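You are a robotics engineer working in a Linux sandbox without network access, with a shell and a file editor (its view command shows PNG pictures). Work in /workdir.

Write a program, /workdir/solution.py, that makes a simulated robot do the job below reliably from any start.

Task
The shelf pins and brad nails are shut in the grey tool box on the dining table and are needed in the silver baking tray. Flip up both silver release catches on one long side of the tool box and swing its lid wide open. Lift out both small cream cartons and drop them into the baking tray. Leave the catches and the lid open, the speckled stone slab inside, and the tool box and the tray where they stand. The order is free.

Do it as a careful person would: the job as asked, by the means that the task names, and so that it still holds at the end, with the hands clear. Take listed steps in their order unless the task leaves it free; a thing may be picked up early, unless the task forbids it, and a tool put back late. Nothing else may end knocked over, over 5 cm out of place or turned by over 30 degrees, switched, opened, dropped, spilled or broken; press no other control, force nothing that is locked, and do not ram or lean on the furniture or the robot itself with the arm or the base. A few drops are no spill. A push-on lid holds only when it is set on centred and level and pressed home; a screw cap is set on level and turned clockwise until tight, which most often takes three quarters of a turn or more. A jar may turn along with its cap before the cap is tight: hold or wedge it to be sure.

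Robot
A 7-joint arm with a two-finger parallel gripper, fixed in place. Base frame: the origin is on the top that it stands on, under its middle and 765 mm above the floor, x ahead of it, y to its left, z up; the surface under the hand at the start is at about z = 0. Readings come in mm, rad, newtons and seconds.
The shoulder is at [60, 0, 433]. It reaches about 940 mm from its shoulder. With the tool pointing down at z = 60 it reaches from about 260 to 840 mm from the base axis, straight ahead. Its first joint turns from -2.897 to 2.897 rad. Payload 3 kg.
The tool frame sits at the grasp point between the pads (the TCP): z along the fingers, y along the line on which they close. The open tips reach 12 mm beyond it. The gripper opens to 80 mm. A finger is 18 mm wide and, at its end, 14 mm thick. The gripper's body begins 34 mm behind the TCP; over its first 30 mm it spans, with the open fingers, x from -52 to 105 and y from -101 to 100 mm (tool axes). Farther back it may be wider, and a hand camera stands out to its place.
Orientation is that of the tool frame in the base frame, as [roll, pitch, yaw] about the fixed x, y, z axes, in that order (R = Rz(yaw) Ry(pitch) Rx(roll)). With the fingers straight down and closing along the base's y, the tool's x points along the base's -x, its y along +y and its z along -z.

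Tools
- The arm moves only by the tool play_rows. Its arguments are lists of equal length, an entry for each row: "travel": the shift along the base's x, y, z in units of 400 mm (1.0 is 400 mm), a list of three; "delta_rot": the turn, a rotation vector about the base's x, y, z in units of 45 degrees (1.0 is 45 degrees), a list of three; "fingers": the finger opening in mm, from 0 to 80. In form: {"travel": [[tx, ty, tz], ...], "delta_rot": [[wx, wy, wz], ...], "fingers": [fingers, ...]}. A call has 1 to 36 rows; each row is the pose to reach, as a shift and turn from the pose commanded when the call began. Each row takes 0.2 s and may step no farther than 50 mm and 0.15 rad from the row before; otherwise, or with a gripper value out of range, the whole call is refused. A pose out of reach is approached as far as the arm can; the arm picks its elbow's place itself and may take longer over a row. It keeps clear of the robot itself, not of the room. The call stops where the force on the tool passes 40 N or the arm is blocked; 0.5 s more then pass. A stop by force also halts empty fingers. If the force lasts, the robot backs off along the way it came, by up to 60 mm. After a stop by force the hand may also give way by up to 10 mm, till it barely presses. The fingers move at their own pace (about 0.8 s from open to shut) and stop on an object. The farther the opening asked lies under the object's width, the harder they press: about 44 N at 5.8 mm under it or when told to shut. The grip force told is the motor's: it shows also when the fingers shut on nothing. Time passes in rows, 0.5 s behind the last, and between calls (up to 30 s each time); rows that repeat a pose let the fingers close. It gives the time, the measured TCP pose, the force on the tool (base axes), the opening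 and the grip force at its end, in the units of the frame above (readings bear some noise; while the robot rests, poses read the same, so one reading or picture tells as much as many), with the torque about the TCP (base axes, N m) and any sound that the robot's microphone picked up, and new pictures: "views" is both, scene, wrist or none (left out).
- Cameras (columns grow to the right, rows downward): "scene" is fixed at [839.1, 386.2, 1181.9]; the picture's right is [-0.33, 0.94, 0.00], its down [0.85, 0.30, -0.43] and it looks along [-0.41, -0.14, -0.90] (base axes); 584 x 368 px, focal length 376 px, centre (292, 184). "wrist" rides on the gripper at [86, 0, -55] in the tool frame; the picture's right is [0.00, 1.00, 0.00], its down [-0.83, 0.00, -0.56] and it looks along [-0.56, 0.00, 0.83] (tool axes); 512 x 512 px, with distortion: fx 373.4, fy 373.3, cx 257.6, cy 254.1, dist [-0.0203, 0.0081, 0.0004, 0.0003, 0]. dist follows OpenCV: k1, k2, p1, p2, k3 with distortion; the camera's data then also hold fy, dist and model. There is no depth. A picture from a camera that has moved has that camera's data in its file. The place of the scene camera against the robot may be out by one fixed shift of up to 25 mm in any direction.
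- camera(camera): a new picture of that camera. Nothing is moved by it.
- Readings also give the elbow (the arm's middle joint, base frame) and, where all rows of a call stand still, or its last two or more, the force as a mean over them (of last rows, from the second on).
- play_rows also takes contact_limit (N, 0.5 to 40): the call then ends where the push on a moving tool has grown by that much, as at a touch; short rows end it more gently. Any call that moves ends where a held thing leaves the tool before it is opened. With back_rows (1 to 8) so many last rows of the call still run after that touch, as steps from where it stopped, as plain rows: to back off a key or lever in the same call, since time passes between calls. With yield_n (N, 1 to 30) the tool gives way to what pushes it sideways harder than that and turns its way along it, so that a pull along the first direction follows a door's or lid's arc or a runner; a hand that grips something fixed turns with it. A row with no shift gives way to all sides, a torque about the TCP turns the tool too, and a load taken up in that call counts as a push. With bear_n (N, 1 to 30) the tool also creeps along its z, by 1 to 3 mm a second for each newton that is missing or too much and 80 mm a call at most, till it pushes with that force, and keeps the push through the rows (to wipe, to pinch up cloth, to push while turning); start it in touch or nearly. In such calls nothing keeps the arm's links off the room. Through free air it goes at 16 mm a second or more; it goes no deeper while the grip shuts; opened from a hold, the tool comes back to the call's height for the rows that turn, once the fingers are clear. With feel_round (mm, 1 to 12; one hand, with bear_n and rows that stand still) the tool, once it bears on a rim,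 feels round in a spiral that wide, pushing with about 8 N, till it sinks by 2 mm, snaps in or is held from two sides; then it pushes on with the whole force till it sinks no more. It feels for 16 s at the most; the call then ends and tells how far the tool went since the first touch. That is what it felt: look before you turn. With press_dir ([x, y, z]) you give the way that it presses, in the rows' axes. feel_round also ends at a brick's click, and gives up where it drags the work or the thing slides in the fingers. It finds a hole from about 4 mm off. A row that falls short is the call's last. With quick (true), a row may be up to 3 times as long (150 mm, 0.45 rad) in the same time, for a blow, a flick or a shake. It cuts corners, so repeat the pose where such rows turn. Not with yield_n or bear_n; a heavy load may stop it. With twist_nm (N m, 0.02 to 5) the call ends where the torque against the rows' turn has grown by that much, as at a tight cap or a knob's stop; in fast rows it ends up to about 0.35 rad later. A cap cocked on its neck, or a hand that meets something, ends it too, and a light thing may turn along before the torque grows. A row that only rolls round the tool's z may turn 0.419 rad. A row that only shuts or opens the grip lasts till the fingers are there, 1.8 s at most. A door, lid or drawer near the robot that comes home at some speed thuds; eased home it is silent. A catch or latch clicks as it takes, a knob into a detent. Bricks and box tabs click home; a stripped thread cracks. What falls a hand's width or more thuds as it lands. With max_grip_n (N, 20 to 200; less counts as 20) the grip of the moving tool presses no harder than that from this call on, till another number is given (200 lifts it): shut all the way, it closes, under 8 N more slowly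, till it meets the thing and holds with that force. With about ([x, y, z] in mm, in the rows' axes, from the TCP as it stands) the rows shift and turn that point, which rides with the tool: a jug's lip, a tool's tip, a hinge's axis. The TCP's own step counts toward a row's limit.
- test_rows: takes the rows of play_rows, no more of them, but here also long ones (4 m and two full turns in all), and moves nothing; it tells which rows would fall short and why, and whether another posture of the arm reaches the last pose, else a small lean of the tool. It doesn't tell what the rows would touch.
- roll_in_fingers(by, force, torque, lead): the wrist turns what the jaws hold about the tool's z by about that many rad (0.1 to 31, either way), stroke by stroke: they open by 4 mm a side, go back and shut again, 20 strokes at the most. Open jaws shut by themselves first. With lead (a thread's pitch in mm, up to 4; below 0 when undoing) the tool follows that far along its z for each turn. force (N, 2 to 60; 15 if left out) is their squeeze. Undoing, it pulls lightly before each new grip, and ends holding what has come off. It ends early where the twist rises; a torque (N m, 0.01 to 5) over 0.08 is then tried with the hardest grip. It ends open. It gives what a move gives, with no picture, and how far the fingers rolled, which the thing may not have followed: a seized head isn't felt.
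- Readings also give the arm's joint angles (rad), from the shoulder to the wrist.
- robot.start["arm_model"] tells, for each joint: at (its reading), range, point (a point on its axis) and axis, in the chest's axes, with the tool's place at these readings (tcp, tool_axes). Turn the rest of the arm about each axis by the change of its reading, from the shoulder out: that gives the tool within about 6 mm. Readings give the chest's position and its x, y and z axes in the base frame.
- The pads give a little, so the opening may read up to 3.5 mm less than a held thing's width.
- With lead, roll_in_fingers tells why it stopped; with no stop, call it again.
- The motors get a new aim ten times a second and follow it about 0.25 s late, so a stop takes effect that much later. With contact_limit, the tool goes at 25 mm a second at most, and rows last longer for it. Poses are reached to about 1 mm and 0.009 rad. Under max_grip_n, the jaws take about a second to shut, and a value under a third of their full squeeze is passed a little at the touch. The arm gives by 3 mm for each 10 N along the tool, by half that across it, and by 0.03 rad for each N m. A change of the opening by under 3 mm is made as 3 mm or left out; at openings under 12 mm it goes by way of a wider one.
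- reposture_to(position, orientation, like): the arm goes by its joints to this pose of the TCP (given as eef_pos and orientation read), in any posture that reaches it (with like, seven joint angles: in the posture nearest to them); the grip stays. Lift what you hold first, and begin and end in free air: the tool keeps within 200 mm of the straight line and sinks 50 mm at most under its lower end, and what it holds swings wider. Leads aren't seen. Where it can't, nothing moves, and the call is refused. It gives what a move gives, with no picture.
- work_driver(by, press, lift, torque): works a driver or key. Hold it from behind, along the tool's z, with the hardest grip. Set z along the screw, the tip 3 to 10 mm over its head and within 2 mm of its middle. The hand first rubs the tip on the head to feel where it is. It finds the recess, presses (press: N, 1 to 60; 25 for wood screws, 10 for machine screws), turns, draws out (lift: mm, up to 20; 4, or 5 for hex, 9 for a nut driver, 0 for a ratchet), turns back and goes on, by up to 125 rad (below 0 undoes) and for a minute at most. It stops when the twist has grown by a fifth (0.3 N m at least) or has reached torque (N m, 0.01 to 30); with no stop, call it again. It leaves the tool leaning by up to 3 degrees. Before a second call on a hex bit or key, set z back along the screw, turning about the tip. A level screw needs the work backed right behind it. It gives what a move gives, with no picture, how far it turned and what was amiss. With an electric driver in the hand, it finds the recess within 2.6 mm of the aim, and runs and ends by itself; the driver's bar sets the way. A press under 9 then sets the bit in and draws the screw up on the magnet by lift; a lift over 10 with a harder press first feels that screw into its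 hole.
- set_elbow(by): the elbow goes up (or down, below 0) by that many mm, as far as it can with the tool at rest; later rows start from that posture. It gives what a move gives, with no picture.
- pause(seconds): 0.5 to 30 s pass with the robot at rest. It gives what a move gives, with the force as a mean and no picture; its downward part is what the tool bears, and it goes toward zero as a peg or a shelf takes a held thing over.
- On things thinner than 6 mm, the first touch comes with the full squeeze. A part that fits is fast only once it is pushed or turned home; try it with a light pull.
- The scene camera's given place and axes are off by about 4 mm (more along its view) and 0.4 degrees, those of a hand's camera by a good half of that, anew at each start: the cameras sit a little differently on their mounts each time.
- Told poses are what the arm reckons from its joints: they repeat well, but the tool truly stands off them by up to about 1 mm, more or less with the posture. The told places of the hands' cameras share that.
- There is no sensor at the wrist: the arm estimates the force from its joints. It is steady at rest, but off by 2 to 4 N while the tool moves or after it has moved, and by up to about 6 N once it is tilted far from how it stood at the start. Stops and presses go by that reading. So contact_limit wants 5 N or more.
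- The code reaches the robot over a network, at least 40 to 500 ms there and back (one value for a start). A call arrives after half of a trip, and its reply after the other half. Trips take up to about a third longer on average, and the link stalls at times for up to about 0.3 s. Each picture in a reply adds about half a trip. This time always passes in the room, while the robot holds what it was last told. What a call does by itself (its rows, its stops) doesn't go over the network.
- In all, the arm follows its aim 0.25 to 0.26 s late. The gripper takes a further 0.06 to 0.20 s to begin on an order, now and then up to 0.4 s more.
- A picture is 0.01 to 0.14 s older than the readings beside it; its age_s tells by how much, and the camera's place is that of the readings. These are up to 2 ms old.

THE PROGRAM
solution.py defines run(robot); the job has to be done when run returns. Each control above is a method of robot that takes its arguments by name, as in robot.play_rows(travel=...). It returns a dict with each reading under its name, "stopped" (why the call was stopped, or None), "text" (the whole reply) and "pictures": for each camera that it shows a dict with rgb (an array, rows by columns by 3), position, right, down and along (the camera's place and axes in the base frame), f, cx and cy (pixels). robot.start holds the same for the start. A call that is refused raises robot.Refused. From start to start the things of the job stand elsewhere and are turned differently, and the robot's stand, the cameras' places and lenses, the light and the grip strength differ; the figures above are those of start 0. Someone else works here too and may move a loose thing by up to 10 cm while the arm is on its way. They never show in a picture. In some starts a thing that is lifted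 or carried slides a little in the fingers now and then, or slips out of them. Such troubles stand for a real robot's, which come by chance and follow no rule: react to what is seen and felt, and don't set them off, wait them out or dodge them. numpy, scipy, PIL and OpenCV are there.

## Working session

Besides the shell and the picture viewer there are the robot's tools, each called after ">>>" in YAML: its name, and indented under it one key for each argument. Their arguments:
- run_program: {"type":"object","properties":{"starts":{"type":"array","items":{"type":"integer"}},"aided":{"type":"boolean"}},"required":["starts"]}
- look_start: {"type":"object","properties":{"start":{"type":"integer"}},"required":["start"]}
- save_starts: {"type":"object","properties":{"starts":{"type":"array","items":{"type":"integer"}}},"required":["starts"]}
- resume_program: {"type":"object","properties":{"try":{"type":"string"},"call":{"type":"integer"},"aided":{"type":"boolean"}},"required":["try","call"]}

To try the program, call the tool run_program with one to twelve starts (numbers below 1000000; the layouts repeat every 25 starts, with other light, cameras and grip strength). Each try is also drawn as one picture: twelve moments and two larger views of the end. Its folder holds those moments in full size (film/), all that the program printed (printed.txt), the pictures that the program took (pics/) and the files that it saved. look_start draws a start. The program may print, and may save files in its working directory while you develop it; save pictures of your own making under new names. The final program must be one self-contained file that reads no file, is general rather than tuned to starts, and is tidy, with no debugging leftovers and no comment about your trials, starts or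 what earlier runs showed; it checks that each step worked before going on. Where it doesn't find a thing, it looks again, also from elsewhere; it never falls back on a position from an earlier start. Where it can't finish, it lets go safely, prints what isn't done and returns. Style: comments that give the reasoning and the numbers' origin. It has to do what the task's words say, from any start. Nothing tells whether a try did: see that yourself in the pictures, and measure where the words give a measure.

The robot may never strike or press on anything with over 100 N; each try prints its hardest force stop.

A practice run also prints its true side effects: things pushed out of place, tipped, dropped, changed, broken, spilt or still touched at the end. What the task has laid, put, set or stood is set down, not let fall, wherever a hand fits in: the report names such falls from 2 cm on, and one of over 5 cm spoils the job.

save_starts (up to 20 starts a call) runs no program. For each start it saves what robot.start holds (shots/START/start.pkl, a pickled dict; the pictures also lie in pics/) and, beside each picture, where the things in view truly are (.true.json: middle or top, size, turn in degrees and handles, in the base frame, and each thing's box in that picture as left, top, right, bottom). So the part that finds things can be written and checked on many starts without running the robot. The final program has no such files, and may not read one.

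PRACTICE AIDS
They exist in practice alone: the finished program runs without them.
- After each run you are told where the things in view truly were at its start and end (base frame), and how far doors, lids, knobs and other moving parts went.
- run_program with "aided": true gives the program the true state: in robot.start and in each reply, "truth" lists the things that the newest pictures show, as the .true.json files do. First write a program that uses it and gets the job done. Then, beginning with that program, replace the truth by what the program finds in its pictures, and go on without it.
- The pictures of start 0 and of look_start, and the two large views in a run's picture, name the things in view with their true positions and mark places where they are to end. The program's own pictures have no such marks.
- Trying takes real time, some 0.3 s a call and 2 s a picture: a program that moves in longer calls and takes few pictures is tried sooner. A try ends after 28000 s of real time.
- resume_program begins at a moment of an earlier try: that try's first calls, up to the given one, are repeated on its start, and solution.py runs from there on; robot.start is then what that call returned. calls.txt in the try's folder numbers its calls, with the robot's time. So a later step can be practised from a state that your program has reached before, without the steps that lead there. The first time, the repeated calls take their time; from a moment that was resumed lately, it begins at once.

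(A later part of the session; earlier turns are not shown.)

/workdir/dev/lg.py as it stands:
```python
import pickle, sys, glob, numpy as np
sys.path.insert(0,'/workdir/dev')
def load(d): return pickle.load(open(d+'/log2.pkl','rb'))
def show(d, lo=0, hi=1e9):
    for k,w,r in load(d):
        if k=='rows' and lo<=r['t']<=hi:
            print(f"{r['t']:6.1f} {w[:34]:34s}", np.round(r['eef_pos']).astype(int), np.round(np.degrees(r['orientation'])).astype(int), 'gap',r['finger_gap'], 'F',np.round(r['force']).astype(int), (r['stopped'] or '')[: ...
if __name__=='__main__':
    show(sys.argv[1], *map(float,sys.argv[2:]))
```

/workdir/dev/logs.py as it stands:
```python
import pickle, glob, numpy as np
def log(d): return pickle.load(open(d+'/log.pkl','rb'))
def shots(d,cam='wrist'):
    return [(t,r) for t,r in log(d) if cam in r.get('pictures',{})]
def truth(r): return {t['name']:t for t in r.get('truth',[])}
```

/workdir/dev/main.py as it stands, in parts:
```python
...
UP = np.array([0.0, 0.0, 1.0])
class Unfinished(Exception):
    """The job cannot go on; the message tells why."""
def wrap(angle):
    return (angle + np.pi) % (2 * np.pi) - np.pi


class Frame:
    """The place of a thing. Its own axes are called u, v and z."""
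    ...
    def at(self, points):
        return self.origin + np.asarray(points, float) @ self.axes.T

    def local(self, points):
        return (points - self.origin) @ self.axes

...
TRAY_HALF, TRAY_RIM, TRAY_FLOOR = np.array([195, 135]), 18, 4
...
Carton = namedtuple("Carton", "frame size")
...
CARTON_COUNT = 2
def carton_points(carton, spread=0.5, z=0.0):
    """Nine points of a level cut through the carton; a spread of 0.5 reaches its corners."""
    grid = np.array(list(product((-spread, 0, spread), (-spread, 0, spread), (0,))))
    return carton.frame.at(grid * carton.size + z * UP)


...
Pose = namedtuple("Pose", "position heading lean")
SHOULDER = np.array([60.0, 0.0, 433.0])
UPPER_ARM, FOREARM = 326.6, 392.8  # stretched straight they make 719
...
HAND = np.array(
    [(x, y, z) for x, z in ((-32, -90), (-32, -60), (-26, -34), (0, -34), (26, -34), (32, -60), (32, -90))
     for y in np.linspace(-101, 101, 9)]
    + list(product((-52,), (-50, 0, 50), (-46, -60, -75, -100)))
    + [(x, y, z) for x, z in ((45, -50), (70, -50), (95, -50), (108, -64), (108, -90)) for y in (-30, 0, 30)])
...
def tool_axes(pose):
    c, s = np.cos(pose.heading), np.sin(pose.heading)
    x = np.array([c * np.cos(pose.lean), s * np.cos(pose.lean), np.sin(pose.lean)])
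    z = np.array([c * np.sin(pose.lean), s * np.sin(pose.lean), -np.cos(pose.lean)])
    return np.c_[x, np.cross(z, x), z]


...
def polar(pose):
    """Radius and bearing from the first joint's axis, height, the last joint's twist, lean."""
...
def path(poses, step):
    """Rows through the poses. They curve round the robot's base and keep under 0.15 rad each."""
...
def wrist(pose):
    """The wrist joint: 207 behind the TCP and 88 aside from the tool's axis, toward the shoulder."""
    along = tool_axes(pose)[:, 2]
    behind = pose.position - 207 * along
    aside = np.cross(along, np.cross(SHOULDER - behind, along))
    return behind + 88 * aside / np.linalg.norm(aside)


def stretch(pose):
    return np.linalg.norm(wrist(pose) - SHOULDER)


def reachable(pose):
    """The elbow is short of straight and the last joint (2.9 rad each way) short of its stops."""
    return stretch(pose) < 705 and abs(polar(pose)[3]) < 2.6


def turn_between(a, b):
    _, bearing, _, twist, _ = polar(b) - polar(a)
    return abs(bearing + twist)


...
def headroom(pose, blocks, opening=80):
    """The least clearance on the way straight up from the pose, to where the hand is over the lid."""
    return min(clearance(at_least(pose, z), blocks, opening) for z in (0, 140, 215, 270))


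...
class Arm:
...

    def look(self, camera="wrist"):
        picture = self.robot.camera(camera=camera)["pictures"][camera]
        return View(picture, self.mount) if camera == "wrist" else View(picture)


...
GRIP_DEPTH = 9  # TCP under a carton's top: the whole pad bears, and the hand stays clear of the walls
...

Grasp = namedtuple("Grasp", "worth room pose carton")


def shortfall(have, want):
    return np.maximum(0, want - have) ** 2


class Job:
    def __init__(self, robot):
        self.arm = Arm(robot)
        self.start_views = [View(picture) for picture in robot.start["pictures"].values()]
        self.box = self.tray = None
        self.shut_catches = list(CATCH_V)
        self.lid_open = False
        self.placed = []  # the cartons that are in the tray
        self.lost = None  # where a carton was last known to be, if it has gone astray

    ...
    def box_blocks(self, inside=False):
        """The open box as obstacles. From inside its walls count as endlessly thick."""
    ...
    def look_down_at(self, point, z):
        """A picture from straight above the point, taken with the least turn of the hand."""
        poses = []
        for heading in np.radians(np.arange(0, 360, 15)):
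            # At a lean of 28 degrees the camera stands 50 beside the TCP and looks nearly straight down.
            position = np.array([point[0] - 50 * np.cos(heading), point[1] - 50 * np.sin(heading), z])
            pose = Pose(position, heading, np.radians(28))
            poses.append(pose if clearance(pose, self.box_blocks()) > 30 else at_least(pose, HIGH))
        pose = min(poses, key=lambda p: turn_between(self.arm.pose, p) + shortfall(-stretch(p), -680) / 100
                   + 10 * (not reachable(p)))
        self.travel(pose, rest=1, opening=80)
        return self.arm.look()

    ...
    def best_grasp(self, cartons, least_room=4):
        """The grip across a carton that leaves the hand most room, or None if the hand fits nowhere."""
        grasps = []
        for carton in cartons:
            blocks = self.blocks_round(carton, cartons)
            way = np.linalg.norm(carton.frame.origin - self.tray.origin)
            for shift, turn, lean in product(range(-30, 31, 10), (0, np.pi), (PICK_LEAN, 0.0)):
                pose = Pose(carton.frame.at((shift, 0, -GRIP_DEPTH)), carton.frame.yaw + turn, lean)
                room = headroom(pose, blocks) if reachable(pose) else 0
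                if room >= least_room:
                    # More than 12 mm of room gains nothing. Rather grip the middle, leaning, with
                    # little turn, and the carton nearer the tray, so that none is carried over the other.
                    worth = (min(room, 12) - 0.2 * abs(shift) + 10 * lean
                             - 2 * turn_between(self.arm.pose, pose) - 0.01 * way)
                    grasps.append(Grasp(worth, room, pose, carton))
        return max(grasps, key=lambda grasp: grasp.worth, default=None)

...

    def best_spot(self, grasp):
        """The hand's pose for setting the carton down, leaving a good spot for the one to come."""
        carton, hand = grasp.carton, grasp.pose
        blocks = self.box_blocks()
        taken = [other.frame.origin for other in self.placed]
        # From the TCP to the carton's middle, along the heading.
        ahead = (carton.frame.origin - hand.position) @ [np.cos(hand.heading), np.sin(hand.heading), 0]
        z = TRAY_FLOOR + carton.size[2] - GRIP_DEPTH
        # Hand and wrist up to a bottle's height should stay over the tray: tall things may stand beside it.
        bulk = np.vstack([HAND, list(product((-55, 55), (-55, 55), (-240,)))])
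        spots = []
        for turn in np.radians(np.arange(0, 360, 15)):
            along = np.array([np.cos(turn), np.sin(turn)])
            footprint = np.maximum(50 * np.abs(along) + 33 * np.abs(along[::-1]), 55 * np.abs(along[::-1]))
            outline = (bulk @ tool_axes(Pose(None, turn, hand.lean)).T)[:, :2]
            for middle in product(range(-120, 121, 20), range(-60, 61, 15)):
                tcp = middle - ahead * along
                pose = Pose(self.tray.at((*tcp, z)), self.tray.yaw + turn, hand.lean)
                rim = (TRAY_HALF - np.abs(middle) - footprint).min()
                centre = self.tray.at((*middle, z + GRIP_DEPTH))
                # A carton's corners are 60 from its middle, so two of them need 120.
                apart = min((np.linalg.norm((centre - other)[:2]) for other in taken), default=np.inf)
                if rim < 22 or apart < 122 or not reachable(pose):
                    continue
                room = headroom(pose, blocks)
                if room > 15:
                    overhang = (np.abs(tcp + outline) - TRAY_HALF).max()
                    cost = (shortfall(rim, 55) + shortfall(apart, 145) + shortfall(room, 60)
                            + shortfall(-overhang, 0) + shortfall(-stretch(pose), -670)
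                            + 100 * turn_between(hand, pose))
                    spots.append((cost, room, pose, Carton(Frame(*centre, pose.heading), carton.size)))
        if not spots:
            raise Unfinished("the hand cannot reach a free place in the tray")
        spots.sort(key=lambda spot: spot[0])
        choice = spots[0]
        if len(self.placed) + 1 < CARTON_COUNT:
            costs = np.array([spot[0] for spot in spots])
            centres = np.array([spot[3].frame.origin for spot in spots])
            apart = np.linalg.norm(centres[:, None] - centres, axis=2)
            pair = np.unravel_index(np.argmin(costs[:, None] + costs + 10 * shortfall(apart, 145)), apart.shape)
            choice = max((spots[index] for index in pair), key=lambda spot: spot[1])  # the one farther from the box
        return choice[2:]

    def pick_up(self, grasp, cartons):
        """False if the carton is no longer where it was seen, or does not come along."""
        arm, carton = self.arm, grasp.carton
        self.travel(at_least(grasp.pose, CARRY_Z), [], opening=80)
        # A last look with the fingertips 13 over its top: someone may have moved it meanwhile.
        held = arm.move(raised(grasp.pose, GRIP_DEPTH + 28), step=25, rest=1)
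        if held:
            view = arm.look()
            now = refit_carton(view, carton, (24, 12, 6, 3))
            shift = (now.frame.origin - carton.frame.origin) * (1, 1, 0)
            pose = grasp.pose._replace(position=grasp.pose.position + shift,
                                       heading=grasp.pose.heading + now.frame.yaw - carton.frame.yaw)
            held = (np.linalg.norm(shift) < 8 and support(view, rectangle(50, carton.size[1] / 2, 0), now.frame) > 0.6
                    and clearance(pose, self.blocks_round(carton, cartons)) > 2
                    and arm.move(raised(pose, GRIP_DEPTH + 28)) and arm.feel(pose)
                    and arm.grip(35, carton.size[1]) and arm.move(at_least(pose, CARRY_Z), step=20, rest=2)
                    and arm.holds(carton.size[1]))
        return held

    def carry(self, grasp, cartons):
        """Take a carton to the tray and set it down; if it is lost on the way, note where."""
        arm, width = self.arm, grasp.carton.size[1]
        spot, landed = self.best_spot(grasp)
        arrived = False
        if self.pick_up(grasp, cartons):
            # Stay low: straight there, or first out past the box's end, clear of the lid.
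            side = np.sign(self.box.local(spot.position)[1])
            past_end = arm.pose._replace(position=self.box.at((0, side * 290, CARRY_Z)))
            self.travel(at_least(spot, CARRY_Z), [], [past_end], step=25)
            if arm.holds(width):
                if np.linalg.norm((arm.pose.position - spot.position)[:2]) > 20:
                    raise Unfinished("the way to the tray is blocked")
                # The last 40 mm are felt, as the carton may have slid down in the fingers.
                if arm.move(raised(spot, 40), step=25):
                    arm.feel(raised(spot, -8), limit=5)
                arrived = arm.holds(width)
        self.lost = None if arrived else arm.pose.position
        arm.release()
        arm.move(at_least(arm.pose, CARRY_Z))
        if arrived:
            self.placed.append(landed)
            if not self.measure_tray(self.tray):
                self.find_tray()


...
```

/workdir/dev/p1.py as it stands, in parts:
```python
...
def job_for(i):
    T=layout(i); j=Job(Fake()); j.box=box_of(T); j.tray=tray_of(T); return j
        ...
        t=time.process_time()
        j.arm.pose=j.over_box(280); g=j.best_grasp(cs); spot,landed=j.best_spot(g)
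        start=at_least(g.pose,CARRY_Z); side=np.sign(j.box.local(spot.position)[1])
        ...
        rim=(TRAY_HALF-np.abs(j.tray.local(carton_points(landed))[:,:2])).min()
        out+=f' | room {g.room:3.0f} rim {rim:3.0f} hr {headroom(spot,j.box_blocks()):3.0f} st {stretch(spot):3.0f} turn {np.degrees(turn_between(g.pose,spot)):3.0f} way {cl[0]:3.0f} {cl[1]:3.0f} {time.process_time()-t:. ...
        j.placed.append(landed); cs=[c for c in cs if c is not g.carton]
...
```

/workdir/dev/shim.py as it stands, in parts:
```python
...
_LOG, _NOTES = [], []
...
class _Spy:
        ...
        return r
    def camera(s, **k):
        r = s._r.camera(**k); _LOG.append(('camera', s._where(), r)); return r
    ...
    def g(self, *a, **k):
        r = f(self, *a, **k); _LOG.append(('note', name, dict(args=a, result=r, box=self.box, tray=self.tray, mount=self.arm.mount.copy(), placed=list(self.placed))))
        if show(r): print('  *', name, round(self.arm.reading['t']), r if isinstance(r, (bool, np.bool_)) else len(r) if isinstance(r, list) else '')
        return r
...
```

View /workdir/runs/011_start20/film.png

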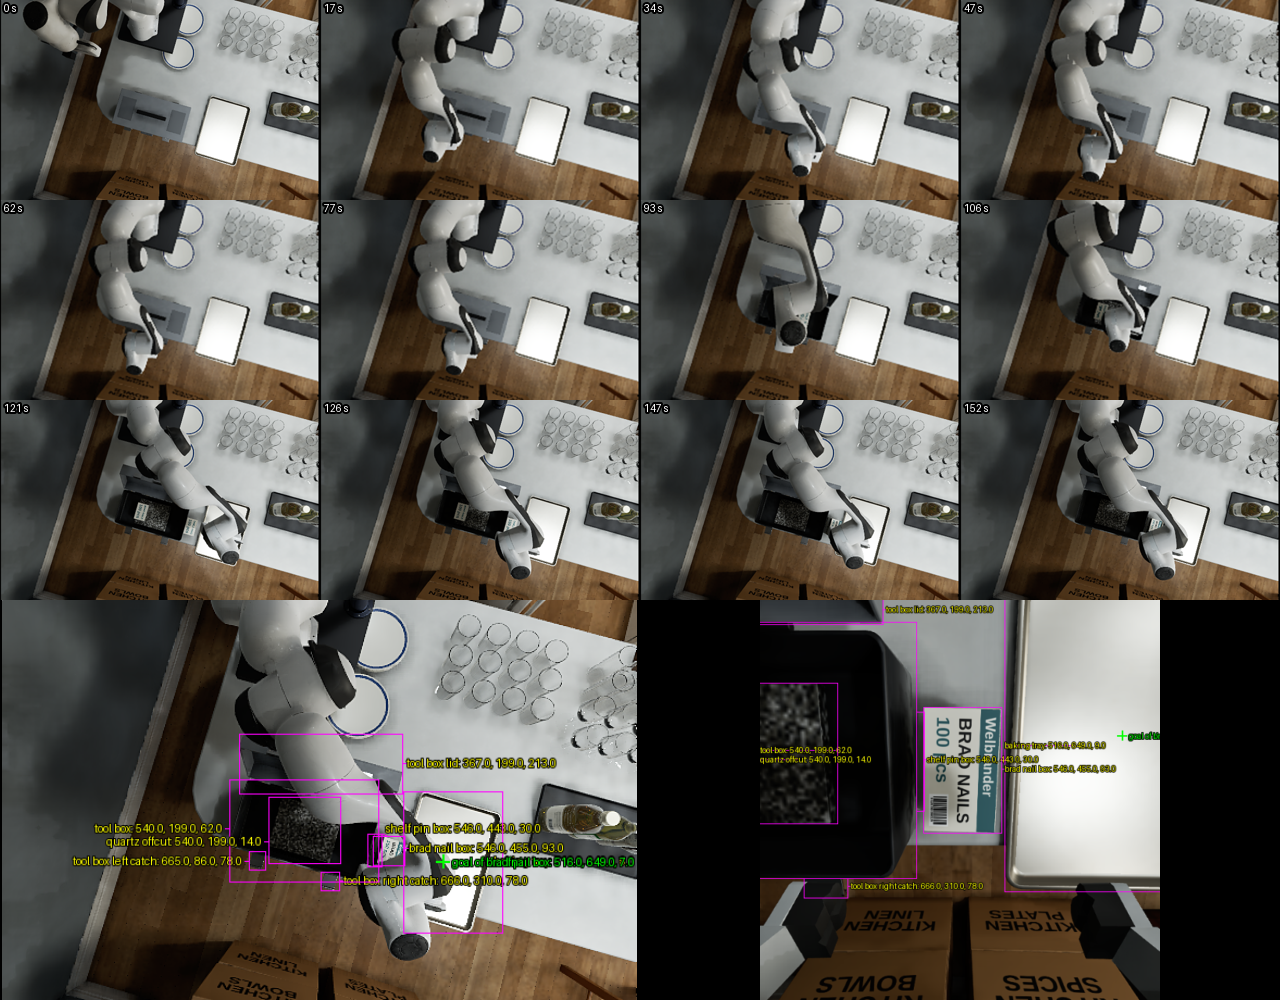

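```bash
cd /workdir/dev && cat > p3.py <<'E'
from p1 import *
for i in map(int,sys.argv[1:]):
    j=job_for(i); blocks=j.box_blocks(); print('layout',i,'tray yaw',round(np.degrees(j.tray.yaw)))
    for leans in ((22,),(12,22,32)):
      print('leans',leans)
      for mv in range(80,-81,-20):
        row=''
        for mu in range(-140,141,20):
            best=None
            for turn in np.radians(np.arange(0,360,10)):
              along=np.array([np.cos(turn),np.sin(turn)])
              fp=np.maximum(50*np.abs(along)+33*np.abs(along[::-1]),55*np.abs(along[::-1]))
              if (TRAY_HALF-np.abs((mu,mv))-fp).min()<22: continue
              for lean in np.radians(leans):
                pose=Pose(j.tray.at((mu,mv,55)),j.tray.yaw+turn,lean)
                if not reachable(pose): continue
                r=headroom(pose,blocks)
                if best is None or r>best[0]: best=(r,np.degrees(wrap(pose.heading)))
            row+='    .    ' if best is None else f'{best[0]:4.0f}@{best[1]:<4.0f}'
        print(f'{mv:4d}',row)
E
python3 p3.py 20 2
```

```text
layout 20 tray yaw -1
leans (22,)
  80     .        .        .        .        .        .        .        .        .        .        .        .        .        .        .    
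  60     .        .      34@19    22@19    10@19      .        .        .        .        .        .        .        .        .        .    
  40     .      55@-1    46@-11   30@-1    17@-1     0@9    -17@19   -38@39      .        .        .        .        .        .        .    
  20     .      54@-1    47@-31   33@-21   19@-11    6@-11  -10@-1   -26@9    -45@29      .        .        .        .        .        .    
   0     .      47@-1    46@-31   33@-31   20@-31    7@-21   -7@-11  -20@-11  -36@9    -51@19   -60@49      .        .        .        .    
 -20     .      43@-71   46@-31   33@-21   20@-21    8@-21   -5@-21  -17@-21  -29@-11  -41@-1   -54@19   -60@29      .        .        .    
 -40     .      45@-71   43@-41   33@-41   22@-31   10@-31   -1@-21  -12@-11  -22@-1   -32@9    -43@9    -55@19   -49@59      .        .    
 -60     .        .      24@-21   13@-21    4@-21   -3@-21   -7@-21   -9@-21  -16@-21  -27@-21  -40@-21  -45@19   -57@19      .        .    
 -80     .        .        .        .        .        .        .        .        .        .        .        .        .        .        .    
leans (12, 22, 32)
  80     .        .        .        .        .        .        .        .        .        .        .        .        .        .        .    
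  60     .        .      39@19    26@19    14@19     3@19      .        .        .        .        .        .        .        .        .    
  40     .      66@-1    60@-11   47@-11   28@-1    16@-1    -5@9    -25@19   -42@29      .        .        .        .        .        .    
  20     .      64@-1    61@-21   48@-21   31@-11   18@-11   -2@-1   -13@-1   -33@9    -48@19      .        .        .        .        .    
   0     .      59@-1    60@-31   47@-31   32@-21   19@-21    2@-11  -11@-11  -30@-1   -48@9    -60@19   -60@39      .        .        .    
 -20     .      50@-1    58@-31   45@-31   32@-31   19@-31    4@-21   -9@-21  -26@-11  -36@-11  -51@-1   -60@9    -60@29      .        .    
 -40     .      45@-71   57@-31   44@-31   31@-31   18@-31    5@-31   -8@-31  -22@-1   -32@9    -43@9    -55@19   -49@59      .        .    
 -60     .        .      40@-21   28@-21   17@-21    8@-21    1@-21   -6@-21  -16@-21  -27@-21  -34@19   -45@19   -57@19      .        .    
 -80     .        .        .        .        .        .        .        .        .        .        .        .        .        .        .    
layout 2 tray yaw -2
leans (22,)
  80     .        .        .        .        .        .        .        .        .        .        .        .        .        .        .    
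  60     .        .        .        .        .        .        .        .        .        .        .        .        .        .        .    
  40     .      53@68    54@48    38@58      .        .        .        .        .        .        .        .        .        .        .    
  20     .      49@68    69@18    52@28    41@28    25@38     5@58      .        .        .        .        .        .        .        .    
   0     .      88@-2    77@-2    60@8     49@8     33@18    23@18     8@28   -10@48      .        .        .        .        .        .    
 -20     .      86@-2    78@-12   66@-12   55@-12   40@-2    30@-2    15@8      0@18   -11@28   -20@38      .        .        .        .    
 -40     .      84@-2    79@-32   67@-32   55@-22   44@-22   31@-12   21@-12    8@-2    -5@8    -11@8    -26@28   -34@38      .        .    
 -60     .        .      76@-22   65@-22   53@-22   42@-22   32@-22   22@-22   13@-22  -12@18   -19@18   -26@18   -32@18      .        .    
 -80     .        .        .        .        .        .        .        .        .        .        .        .        .        .        .    
leans (12, 22, 32)
  80     .        .        .        .        .        .        .        .        .        .        .        .        .        .        .    
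  60     .        .        .        .        .        .        .        .        .        .        .        .        .        .        .    
  40     .      53@68    71@28    60@28    40@38    22@48      .        .        .        .        .        .        .        .        .    
  20     .      55@68    86@8     64@18    53@18    32@28    22@28     5@38   -14@58      .        .        .        .        .        .    
   0     .     102@-2    90@-2    78@-2    58@8     47@8     36@8     16@18    -3@28    -8@28   -25@48      .        .        .        .    
 -20     .      99@-2    93@-12   81@-12   62@-2    51@-2    40@-2    29@-2    10@8      2@8    -13@18   -24@28   -42@58      .        .    
 -40     .      96@-2    94@-22   82@-22   70@-22   54@-12   42@-12   32@-12   13@-2     4@-2   -11@8    -16@8    -28@18   -56@68      .    
 -60     .        .      91@-22   79@-22   67@-22   55@-22   44@-22   33@-22   13@-22   -9@18   -17@18   -24@18   -32@18      .        .    
 -80     .        .        .        .        .        .        .        .        .        .        .        .        .        .        .    
```

```bash
cd /workdir/dev && grep -n "def plan_drop\|def spot\|def place\|def set_down\|stretch\|reach" aided2.py | head -30; python3 - <<'E'
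import sys; sys.path.insert(0,'/workdir/dev')
from logs import *
import numpy as np
L=log('../runs/009_start2')
for t,r in L:
    if 'eef_pos' in r and r['eef_pos'][1]>550: print(t, np.round(r['eef_pos']), np.round(np.degrees(r['orientation'])), r.get('elbow'), r.get('joint angles'))
E
```

```text
22:def stretch(pose): return np.linalg.norm(wrist_of(pose)-SHOULDER)
56:            short = 'out of reach' in r['text']
96:def spots(box, tray, others, left):
109:                t, az = twist(q); st = stretch(q)
tray [346. 602. 419.] [-180.   -8. -115.] [187.9, 182.2, 671.9] [0.803, 0.508, 0.428, 1.405, -0.199, 1.415, 0.112]
None [412. 564. 215.] [-180.  -22. -106.] [240.0, 232.0, 574.9] [0.824, 0.878, 0.312, 1.292, -0.33, 1.403, -0.093]
over_tray [289. 712. 215.] [-180.  -22.   -2.] [187.9, 269.0, 566.8] [1.002, 0.915, 0.464, 1.349, -0.894, 1.035, -1.304]
None [288. 712.  88.] [-180.  -22.   -2.] [189.1, 295.0, 490.1] [1.065, 1.155, 0.377, 1.225, -0.965, 0.911, -1.234]
set [290. 712.  55.] [-180.  -22.   -2.] [186.3, 299.9, 463.9] [1.084, 1.236, 0.358, 1.157, -0.972, 0.892, -1.232]
release [289. 711.  55.] [-180.  -22.   -2.] [186.3, 299.9, 463.9] [1.084, 1.234, 0.356, 1.161, -0.974, 0.89, -1.227]
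above_placed [288. 711. 230.] [180. -22.  -2.] [184.1, 265.9, 576.0] [1.011, 0.885, 0.452, 1.358, -0.866, 1.044, -1.323]
None [260. 640. 399.] [-180.  -22.   -2.] [151.0, 177.1, 692.0] [0.862, 0.428, 0.585, 1.674, -0.682, 1.147, -1.405]
tray [345. 602. 420.] [ 180.   -8. -115.] [181.1, 182.2, 675.9] [0.853, 0.49, 0.356, 1.419, -0.161, 1.396, 0.091]
```

```bash
cd /workdir/dev && cat > p4.py <<'E'
from p1 import *
from logs import log
import lg, glob
def model_elbow(pose):
    joint, span = wrist(pose), stretch(pose)
    out = (joint - SHOULDER) / span
    left = np.cross(UP, out) / np.hypot(*out[:2])
    foot = (UPPER_ARM ** 2 - FOREARM ** 2 + span ** 2) / (2 * span)
    return SHOULDER + foot * out + np.sqrt(max(UPPER_ARM ** 2 - foot ** 2, 0)) * np.cross(out, left), left
def pose_of(r):
    x=Rotation.from_euler('xyz',r['orientation']).as_matrix()[:,0]
    return Pose(np.array(r['eef_pos'],float),np.arctan2(x[1],x[0]),np.arcsin(x[2]))
if __name__=='__main__':
  rs=[]
  for d in sorted(glob.glob('../runs/0*/log.pkl')):
    if int(d.split('/')[2][:3])>=8: rs+=[(d.split('/')[2],r) for t,r in log(d[:-8]) if t=='set']
  for d in sorted(glob.glob('../runs/0*/log2.pkl')):
    rs+=[(d.split('/')[2],r) for k,w,r in lg.load(d[:-9]) if k=='rows' and w.startswith('carry') and r['stopped']]
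  for d,r in rs:
    p=pose_of(r); e,left=model_elbow(p); dv=np.array(r['elbow'])-e
    print(d, np.round(p.position), 'twist',round(np.degrees(polar(p)[3])),'st',round(stretch(p)),'elbow left',round(dv@left),'up',round(dv[2]), 'q3',r['joint angles'][2])
E
python3 p4.py
```

```text
008_start0 [405. 590.  56.] twist -109 st 657 elbow left -28 up -2 q3 0.227
008_start0 [543. 580.  55.] twist 81 st 658 elbow left -54 up -7 q3 0.279
008_start6 [235. 559.  45.] twist -29 st 601 elbow left -102 up -25 q3 0.52
008_start6 [454. 536.  45.] twist -100 st 650 elbow left -55 up -10 q3 0.38
009_start1 [203. 628.  56.] twist -48 st 658 elbow left -41 up -5 q3 0.276
009_start1 [325. 685.  55.] twist 50 st 670 elbow left -44 up -6 q3 0.264
009_start2 [290. 712.  55.] twist 61 st 670 elbow left -57 up -10 q3 0.358
009_start3 [390. 619.  55.] twist 34 st 657 elbow left -40 up -3 q3 0.209
009_start6 [453. 535.  55.] twist -100 st 647 elbow left -58 up -10 q3 0.394
009_start6 [235. 559.  55.] twist -30 st 600 elbow left -97 up -21 q3 0.501
010_start10 [371. 680.  56.] twist 62 st 669 elbow left -71 up -17 q3 0.489
010_start10 [374. 529.  56.] twist -7 st 615 elbow left -78 up -15 q3 0.408
010_start11 [643. 369.  56.] twist -112 st 659 elbow left 98 up -32 q3 2.471
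010_start11 [728. 245.  54.] twist -115 st 677 elbow left -92 up -41 q3 0.782
010_start12 [626. 322.  55.] twist -115 st 618 elbow left -121 up -43 q3 0.691
010_start12 [688. 185.  55.] twist -118 st 619 elbow left -147 up -69 q3 0.846
010_start4 [266. 666.  55.] twist -115 st 663 elbow left -46 up -7 q3 0.354
010_start4 [402. 628.  55.] twist -118 st 678 elbow left -26 up -2 q3 0.248
010_start5 [341. 684.  54.] twist 64 st 658 elbow left -96 up -29 q3 0.634
010_start5 [459. 617.  55.] twist -120 st 694 elbow left -39 up -7 q3 0.408
010_start7 [304. 574.  56.] twist 0 st 618 elbow left -44 up -3 q3 0.206
010_start7 [454. 602.  56.] twist -125 st 673 elbow left -7 up 0 q3 0.112
010_start8 [206. 552.  55.] twist -119 st 539 elbow left -112 up -26 q3 0.548
010_start8 [356. 555.  55.] twist -106 st 607 elbow left -79 up -16 q3 0.457
010_start9 [150. 709.  55.] twist -125 st 669 elbow left -79 up -23 q3 0.59
010_start9 [189. 576.  55.] twist -90 st 586 elbow left -111 up -30 q3 0.579
012_start14 [240. 571.  55.] twist -28 st 611 elbow left -76 up -13 q3 0.4
012_start14 [322. 674.  55.] twist 66 st 641 elbow left -62 up -9 q3 0.318
012_start15 [217. 581.  57.] twist -92 st 595 elbow left -116 up -35 q3 0.616
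012_start15 [357. 550.  57.] twist -3 st 621 elbow left -113 up -33 q3 0.628
```

```bash
cd /workdir && python3 - <<'E'
p='dev/main.py'; s=open(p).read()
a=s.index('    def best_spot(self, grasp):'); b=s.index('    def pick_up(self, grasp, cartons):')
new='''    def best_spot(self, grasp):
        """The hand's pose for setting the carton down, leaving a good spot for the one to come."""
        carton, hand = grasp.carton, grasp.pose
        blocks = self.box_blocks()
        z = TRAY_FLOOR + carton.size[2] - GRIP_DEPTH
        # The carton's corners, and the open fingers' outer faces, along the tool's heading and across it.
        ahead = (carton.frame.origin - hand.position) @ [np.cos(hand.heading), np.sin(hand.heading), 0]
        corners = np.array(list(product((-0.5, 0.5), (-0.5, 0.5), (0,)))) * carton.size
        fingers = np.array(list(product((-ahead - 12, -ahead + 12), (-56, 56), (0,))))
        # Hand and wrist up to a bottle's height should stay over the tray: tall things may stand beside it.
        bulk = np.vstack([HAND, list(product((-55, 55), (-55, 55), (-240,)))])
        taken = [extents(self.tray.local(carton_points(other))) for other in self.placed]

        spots = []
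        for turn, u, v in product(ALL_ROUND, range(-120, 121, 20), range(-60, 61, 15)):
            on_tray = Frame(u, v, z, turn)
            pose = Pose(self.tray.at(on_tray.at((-ahead, 0, 0))), self.tray.yaw + turn, hand.lean)
            rim = (TRAY_HALF - np.abs(on_tray.at(corners)[:, :2])).min()
            gripped = extents(on_tray.at(np.vstack([corners, fingers])))
            apart = min((gap(gripped, other) for other in taken), default=np.inf)
            # The tray's wall is 15 wide, and its place is known to about 7.
            if rim < 22 or apart < 8 or not reachable(pose):
                continue
            room = headroom(pose, blocks)
            if room > 15:
                overhang = (np.abs(self.tray.local(pose.position + bulk @ tool_axes(pose).T)[:, :2]) - TRAY_HALF).max()
                cost = (shortfall(rim, 50) + 2 * shortfall(apart, 35) + shortfall(room, 60)
                        + shortfall(-overhang, 0) / 2 + shortfall(-stretch(pose), -675)
                        + 150 * turn_between(hand, pose))
                landed = Carton(Frame(*self.tray.at((u, v, z + GRIP_DEPTH)), pose.heading), carton.size)
                spots.append(Spot(cost, room, pose, landed, extents(on_tray.at(corners)), gripped))
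        if not spots:
            raise Unfinished("the hand cannot reach a free place in the tray")
        if len(self.placed) + 1 >= CARTON_COUNT:
            return min(spots, key=lambda spot: spot.cost)

        costs, gripped = np.array([spot.cost for spot in spots]), np.array([spot.gripped for spot in spots])

        def cost_with_next(spot):
            # The next carton may be gripped a little differently, so a tight fit counts heavily.
            apart = gap(gripped, spot.bare)
            return spot.cost + (costs + 2 * shortfall(apart, 35) + 100 * shortfall(apart, 18)).min()

        return min(spots, key=cost_with_next)

'''
s=s[:a]+new+s[b:]
s=s.replace('''Grasp = namedtuple("Grasp", "worth room pose carton")
''','''ALL_ROUND = np.radians(np.arange(0, 360, 15))

Grasp = namedtuple("Grasp", "worth pose carton")
Spot = namedtuple("Spot", "cost pose landed bare gripped")
''')
s=s.replace("Spot(cost, room, pose, landed,","Spot(cost, pose, landed,").replace("Grasp(worth, room, pose, carton)","Grasp(worth, pose, carton)")
s=s.replace('''class Job:
''','''def extents(points):
    """How far the points reach in each level direction."""
    return (points[:, :2] @ [np.cos(ALL_ROUND), np.sin(ALL_ROUND)]).max(axis=0)


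def gap(one, other):
    """The width of the widest straight lane between two shapes, given by their extents."""
    return -(one + np.roll(other, len(ALL_ROUND) // 2)).min(axis=-1)


class Job:
''')
s=s.replace("for heading in np.radians(np.arange(0, 360, 15)):","for heading in ALL_ROUND:")
s=s.replace("        spot, landed = self.best_spot(grasp)\n","        _, spot, landed, *_ = self.best_spot(grasp)\n")
s=s.replace('''                # The last 40 mm are felt''','''                arm.raise_elbow()
                # The last 40 mm are felt''')
s=s.replace('''    def look(self, camera="wrist"):''','''    def raise_elbow(self):
        """Left to itself the elbow hangs up to 30 degrees aside, nearer to the lid than planned."""
        self.reading = self.robot.set_elbow(by=100)

    def look(self, camera="wrist"):''')
open(p,'w').write(s)
p='dev/shim.py'; s=open(p).read()
s=s.replace("    def camera(s, **k):","    def set_elbow(s, **k):\n        r = s._r.set_elbow(**k); _LOG.append(('rows', 'elbow', r)); return r\n    def camera(s, **k):")
open(p,'w').write(s)
p='dev/p1.py'; s=open(p).read()
s=s.replace("spot,landed=j.best_spot(g)","_,spot,landed,*_=j.best_spot(g)").replace("room {g.room:3.0f} ","uv {loc[0]:4.0f} {loc[1]:3.0f} ")
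open(p,'w').write(s)
E
cd dev && python3 p1.py
```

```text
 0 tray uv [-64. 546.] | uv   60 -30 rim  72 hr  62 st 678 turn 176 way  76  76 1.5s | uv  -80 -30 rim  65 hr  76 st 677 turn   4 way  76  76 0.9s
 1 tray uv [-174.  459.] | uv  100  30 rim  42 hr  71 st 675 turn  44 way  20  76 2.6s | uv  -40  30 rim  52 hr  52 st 648 turn 134 way  29  76 1.3s
 2 tray uv [-80. 539.] | uv -100  30 rim  42 hr  46 st 689 turn 238 way  53  76 0.9s | uv  -20 -60 rim  31 hr  31 st 683 turn 163 way  57  76 0.4s
 3 tray uv [-184.  469.] | uv  -80  30 rim  52 hr  63 st 612 turn   6 way  18  73 2.7s | uv   60 -15 rim  60 hr  76 st 672 turn 156 way  52  76 0.8s
 4 tray uv [-183.  540.] | uv  -40  30 rim  72 hr  62 st 679 turn   3 way  69  76 2.6s | uv  100 -30 rim  45 hr 124 st 659 turn   3 way  63  76 0.8s
 5 tray uv [  9. 498.] | uv -100 -45 rim  40 hr  61 st 679 turn  87 way  74  76 1.8s | uv   40 -30 rim  52 hr  46 st 690 turn  33 way  76  76 0.8s
 6 tray uv [-78. 360.] | uv  -60 -15 rim  85 hr  53 st 601 turn   2 way  76  76 3.2s | uv  100   0 rim  62 hr  52 st 556 turn  88 way  17  68 1.1s
 7 tray uv [-17. 444.] | uv -100 -15 rim  51 hr  57 st 601 turn  97 way  57  76 2.8s | uv   40 -15 rim  67 hr  60 st 674 turn   8 way  76  76 1.1s
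 8 tray uv [-194.  451.] | uv  -80 -30 rim  65 hr  62 st 503 turn   1 way   9  64 3.6s | uv   60  30 rim  72 hr  64 st 619 turn   1 way  76  76 1.4s
 9 tray uv [-227.  485.] | uv  -80 -15 rim  63 hr  72 st 656 turn  12 way  66  76 3.3s | uv   40 -30 rim  48 hr  59 st 576 turn  18 way  35  76 1.5s
10 tray uv [-100.  457.] | uv  -60  15 rim  63 hr  57 st 670 turn 172 way  75  76 2.5s | uv   60 -30 rim  72 hr  57 st 628 turn  97 way  55  76 1.2s
11 tray uv [-98. 573.] | uv  -80  15 rim  65 hr 101 st 672 turn   5 way  76  76 2.3s | uv   60 -30 rim  73 hr  78 st 676 turn   5 way  76  76 0.8s
12 tray uv [-106.  487.] | uv  -60  15 rim  62 hr  64 st 620 turn  19 way  76  76 3.6s | uv   80 -15 rim  55 hr  84 st 633 turn   4 way  76  76 1.2s
13 tray uv [-77. 454.] | uv   60 -45 rim  57 hr  51 st 673 turn  19 way  76  76 2.8s | uv  -80  15 rim  55 hr  60 st 632 turn  49 way  68  76 1.1s
14 tray uv [-149.  349.] | uv   80 -60 rim  42 hr  67 st 646 turn 180 way  22  71 2.7s | uv  120  45 rim  40 hr  42 st 623 turn  90 way   0  30 1.3s
15 tray uv [-121.  419.] | uv  -20  15 rim  70 hr  56 st 618 turn  89 way  59  76 3.7s | uv  100 -45 rim  45 hr  52 st 589 turn   1 way  54  76 1.0s
16 tray uv [-276.  528.] | uv  -80 -30 rim  65 hr 143 st 541 turn   3 way  23  76 3.4s | uv   60  -0 rim  85 hr 106 st 629 turn   3 way  70  76 1.3s
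17 tray uv [-55. 508.] | uv  -20 -15 rim  70 hr  50 st 703 turn 171 way  76  76 1.4s | uv  100 -45 rim  45 hr  47 st 674 turn  81 way  62  76 0.7s
18 tray uv [-37. 501.] | uv  100 -30 rim  45 hr  71 st 630 turn  85 way  66  76 2.0s | uv  -40 -30 rim  45 hr  51 st 686 turn  35 way  76  76 0.7s
19 tray uv [-167.  560.] | uv   80  15 rim  65 hr  73 st 666 turn   1 way  57  76 1.8s | uv  -80  30 rim  58 hr  64 st 675 turn 164 way  76  76 0.6s
20 tray uv [-24. 450.] | uv -100  45 rim  45 hr  43 st 692 turn 179 way  64  76 1.1s | uv -120 -60 rim  25 hr  33 st 684 turn  89 way  36  76 0.5s
21 tray uv [-35. 439.] | uv  -60  -0 rim  85 hr  60 st 570 turn   4 way  76  76 3.1s | uv   80  15 rim  70 hr  73 st 667 turn   4 way  76  76 1.1s
22 tray uv [-60. 435.] | uv   80 -15 rim  63 hr  55 st 672 turn 158 way  76  76 2.9s | uv  -40  30 rim  72 hr  52 st 619 turn  83 way  76  76 1.4s
23 tray uv [-71. 463.] | uv   20 -15 rim  63 hr  56 st 678 turn 117 way  76  76 2.6s | uv -100  30 rim  45 hr  55 st 611 turn  42 way  54  76 0.7s
24 tray uv [-177.  506.] | uv -100 -30 rim  45 hr  68 st 662 turn  16 way  27  76 1.6s | uv   40 -30 rim  61 hr  66 st 680 turn 149 way  37  76 0.8s
```

```bash
cd /workdir && sed -i 's/if rim < 22 or apart < 8 or not reachable(pose):/if rim < 20 or apart < 5 or not reachable(pose):/; s/            if room > 15:/            if room > 10:/' dev/main.py && cat dev/main.py dev/shim.py > solution.py
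```

```text
(no output)
```

>>> run_program:
  starts: [20,2,17,14]
  aided: true

```text
start 20: the program ran to its end; ended at 166 s after 78 calls; force stops 0; side effects: none; picture: runs/013_start20/film.png
truly, at the start (base frame, mm): tool box left catch middle [653.0, 87.0, 115.0], turned to 0.0 degrees (shut 0.0, open 100.0); tool box right catch middle [653.0, 311.0, 115.0], turned to 0.0 degrees (shut 0.0, open 100.0); tool box lid middle [542.0, 199.0, 170.0], turned to -0.0 degrees (shut 0.0, open 105.0); baking tray middle [516.0, 649.0, 9.0], turned -1.0 degrees
truly, at the end (base frame, mm): tool box left catch middle [665.0, 85.0, 78.0], turned to 100.0 degrees (shut 0.0, open 100.0); tool box right catch middle [666.0, 309.0, 78.0], turned to 100.0 degrees (shut 0.0, open 100.0); tool box lid middle [367.0, 198.0, 213.0], turned to 105.0 degrees (shut 0.0, open 105.0); shelf pin box middle [419.0, 689.0, 34.0], turned 176.0 degrees; baking tray middle [516.0, 649.0, 9.0], turned -1.0 degrees; brad nail box middle [394.0, 586.0, 34.0], turned 89.0 degrees; tool box middle [540.0, 198.0, 62.0], turned 90.0 degrees
truly, parts that move: tool box left catch turns from 0 (shut) to 100 (open) degrees: 0 at the start, 0 to 100 on the way, 100 at the end; tool box right catch turns from 0 (shut) to 100 (open) degrees: 0 at the start, 0 to 100 on the way, 100 at the end; tool box lid turns from 0 (shut) to 105 (open) degrees: -0 at the start, -0 to 105 on the way, 105 at the end
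Done: the catches and the lid are open, and both cartons are in the tray.

start 2: the program ran to its end; ended at 180 s after 80 calls; force stops 0; side effects: none; picture: runs/013_start2/film.png
truly, at the start (base frame, mm): tool box left catch middle [603.0, 86.0, 115.0], turned to 0.0 degrees (shut 0.0, open 100.0); tool box right catch middle [603.0, 310.0, 115.0], turned to 0.0 degrees (shut 0.0, open 100.0); tool box lid middle [492.0, 198.0, 170.0], turned to -0.0 degrees (shut 0.0, open 105.0); baking tray middle [410.0, 737.0, 9.0], turned -2.0 degrees
truly, at the end (base frame, mm): tool box left catch middle [616.0, 85.0, 78.0], turned to 100.0 degrees (shut 0.0, open 100.0); tool box right catch middle [616.0, 309.0, 78.0], turned to 100.0 degrees (shut 0.0, open 100.0); tool box lid middle [317.0, 197.0, 213.0], turned to 105.0 degrees (shut 0.0, open 105.0); shelf pin box middle [315.0, 764.0, 34.0], turned -122.0 degrees; baking tray middle [410.0, 737.0, 9.0], turned -2.0 degrees; brad nail box middle [392.0, 672.0, 34.0], turned 163.0 degrees; tool box middle [490.0, 197.0, 62.0], turned 90.0 degrees
truly, parts that move: tool box left catch turns from 0 (shut) to 100 (open) degrees: 0 at the start, 0 to 100 on the way, 100 at the end; tool box right catch turns from 0 (shut) to 100 (open) degrees: 0 at the start, 0 to 100 on the way, 100 at the end; tool box lid turns from 0 (shut) to 105 (open) degrees: -0 at the start, -0 to 105 on the way, 105 at the end
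Done: the catches and the lid are open, and both cartons are in the tray.

start 17: the program ran to its end; ended at 177 s after 75 calls; force stops 0; side effects: none; picture: runs/013_start17/film.png
truly, at the start (base frame, mm): tool box left catch middle [638.0, 38.0, 115.0], turned to 0.0 degrees (shut 0.0, open 100.0); tool box right catch middle [638.0, 262.0, 115.0], turned to 0.0 degrees (shut 0.0, open 100.0); tool box lid middle [527.0, 150.0, 170.0], turned to -0.0 degrees (shut 0.0, open 105.0); baking tray middle [470.0, 658.0, 9.0], turned -99.0 degrees
truly, at the end (base frame, mm): tool box left catch middle [651.0, 38.0, 78.0], turned to 100.0 degrees (shut 0.0, open 100.0); tool box right catch middle [651.0, 262.0, 78.0], turned to 100.0 degrees (shut 0.0, open 100.0); tool box lid middle [352.0, 150.0, 213.0], turned to 105.0 degrees (shut 0.0, open 105.0); shelf pin box middle [462.0, 678.0, 34.0], turned 171.0 degrees; baking tray middle [470.0, 658.0, 9.0], turned -99.0 degrees; brad nail box middle [411.0, 563.0, 34.0], turned 81.0 degrees; tool box middle [525.0, 150.0, 62.0], turned 90.0 degrees
truly, parts that move: tool box left catch turns from 0 (shut) to 100 (open) degrees: 0 at the start, 0 to 100 on the way, 100 at the end; tool box right catch turns from 0 (shut) to 100 (open) degrees: 0 at the start, 0 to 100 on the way, 100 at the end; tool box lid turns from 0 (shut) to 105 (open) degrees: -0 at the start, -0 to 105 on the way, 105 at the end
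Done: the catches and the lid are open, and both cartons are in the tray.

start 14: the program ran to its end; ended at 169 s after 77 calls; force stops 0; side effects: none; picture: runs/013_start14/film.png
truly, at the start (base frame, mm): tool box left catch middle [603.0, 173.0, 115.0], turned to 0.0 degrees (shut 0.0, open 100.0); tool box right catch middle [603.0, 397.0, 115.0], turned to 0.0 degrees (shut 0.0, open 100.0); tool box lid middle [492.0, 285.0, 170.0], turned to -0.0 degrees (shut 0.0, open 105.0); baking tray middle [341.0, 634.0, 9.0], turned 180.0 degrees
truly, at the end (base frame, mm): tool box left catch middle [616.0, 171.0, 78.0], turned to 100.0 degrees (shut 0.0, open 100.0); tool box right catch middle [616.0, 395.0, 78.0], turned to 100.0 degrees (shut 0.0, open 100.0); tool box lid middle [317.0, 284.0, 213.0], turned to 105.0 degrees (shut 0.0, open 105.0); shelf pin box middle [261.0, 692.0, 34.0], turned 180.0 degrees; baking tray middle [341.0, 634.0, 9.0], turned 180.0 degrees; brad nail box middle [220.0, 585.0, 34.0], turned 89.0 degrees; tool box middle [490.0, 283.0, 62.0], turned 90.0 degrees
truly, parts that move: tool box left catch turns from 0 (shut) to 100 (open) degrees: 0 at the start, 0 to 100 on the way, 100 at the end; tool box right catch turns from 0 (shut) to 100 (open) degrees: 0 at the start, 0 to 100 on the way, 100 at the end; tool box lid turns from 0 (shut) to 105 (open) degrees: -0 at the start, -0 to 105 on the way, 105 at the end
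Done: the catches and the lid are open, and both cartons are in the tray.
```

```bash
cd /workdir/dev && cat > p5.py <<'E'
from p4 import *
for d in sys.argv[1:]:
    print(d); L=lg.load(d); last=None
    for k,w,r in L:
        if k=='camera' and 'truth' in r:
            tr=r['truth']; tr=tr['things'] if isinstance(tr,dict) else tr
            for t in tr:
                if t['name']=='tool box lid':
                    if t['pivot']!=last: print('   lid pivot',round(r['t']),w[:20],t['pivot'],t['axis']); last=t['pivot']
        if k=='rows' and (w=='elbow' or (w.startswith('carry') and r['stopped']) or w.startswith('travel<carry')):
            p=pose_of(r); e,left=model_elbow(p); dv=np.array(r['elbow'])-e
            print(f"  {r['t']:.1f}", w[:12], np.round(p.position), 'twist',round(np.degrees(polar(p)[3])),'st',round(stretch(p)),'elbow left',round(dv@left),'up',round(dv[2]), 'q3',r['joint angles'][2], 'q7',r['joint angles'][6], r['text'][:0])
E
python3 p5.py ../runs/013_*; python3 - <<'E'
import lg
print([r['text'][:600] for k,w,r in lg.load('../runs/013_start20') if w=='elbow'][0])
E
```

```text
../runs/013_start14
t: 112.8
eef_pos: [420.3, 690.7, 214.9]
orientation: [-3.138, -0.386, -0.061]
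force: [0.9, -1.0, 0.5]
torque: [0.26, 0.24, -0.07]
finger_gap: 63.7
finger_force: 28.3
joint angles: [1.147, 0.932, 0.003, 1.246, -0.478, 0.878, -1.639]
elbow: [184.0, 275.9, 555.0]
out of reach, approached as far as the arm can: row 1
chest position: [-0.0, -0.2, 433.0]
chest axes: [[1.0, 0.0001, 0.0], [-0.0001, 1.0, 0.0], [0.0, 0.0, 1.0]]Traceback (most recent call last):
  File "/workdir/dev/p5.py", line 9, in <module>
    if t['pivot']!=last: print('   lid pivot',round(r['t']),w[:20],t['pivot'],t['axis']); last=t['pivot']
                                                    ~^^^^^
KeyError: 't'
```

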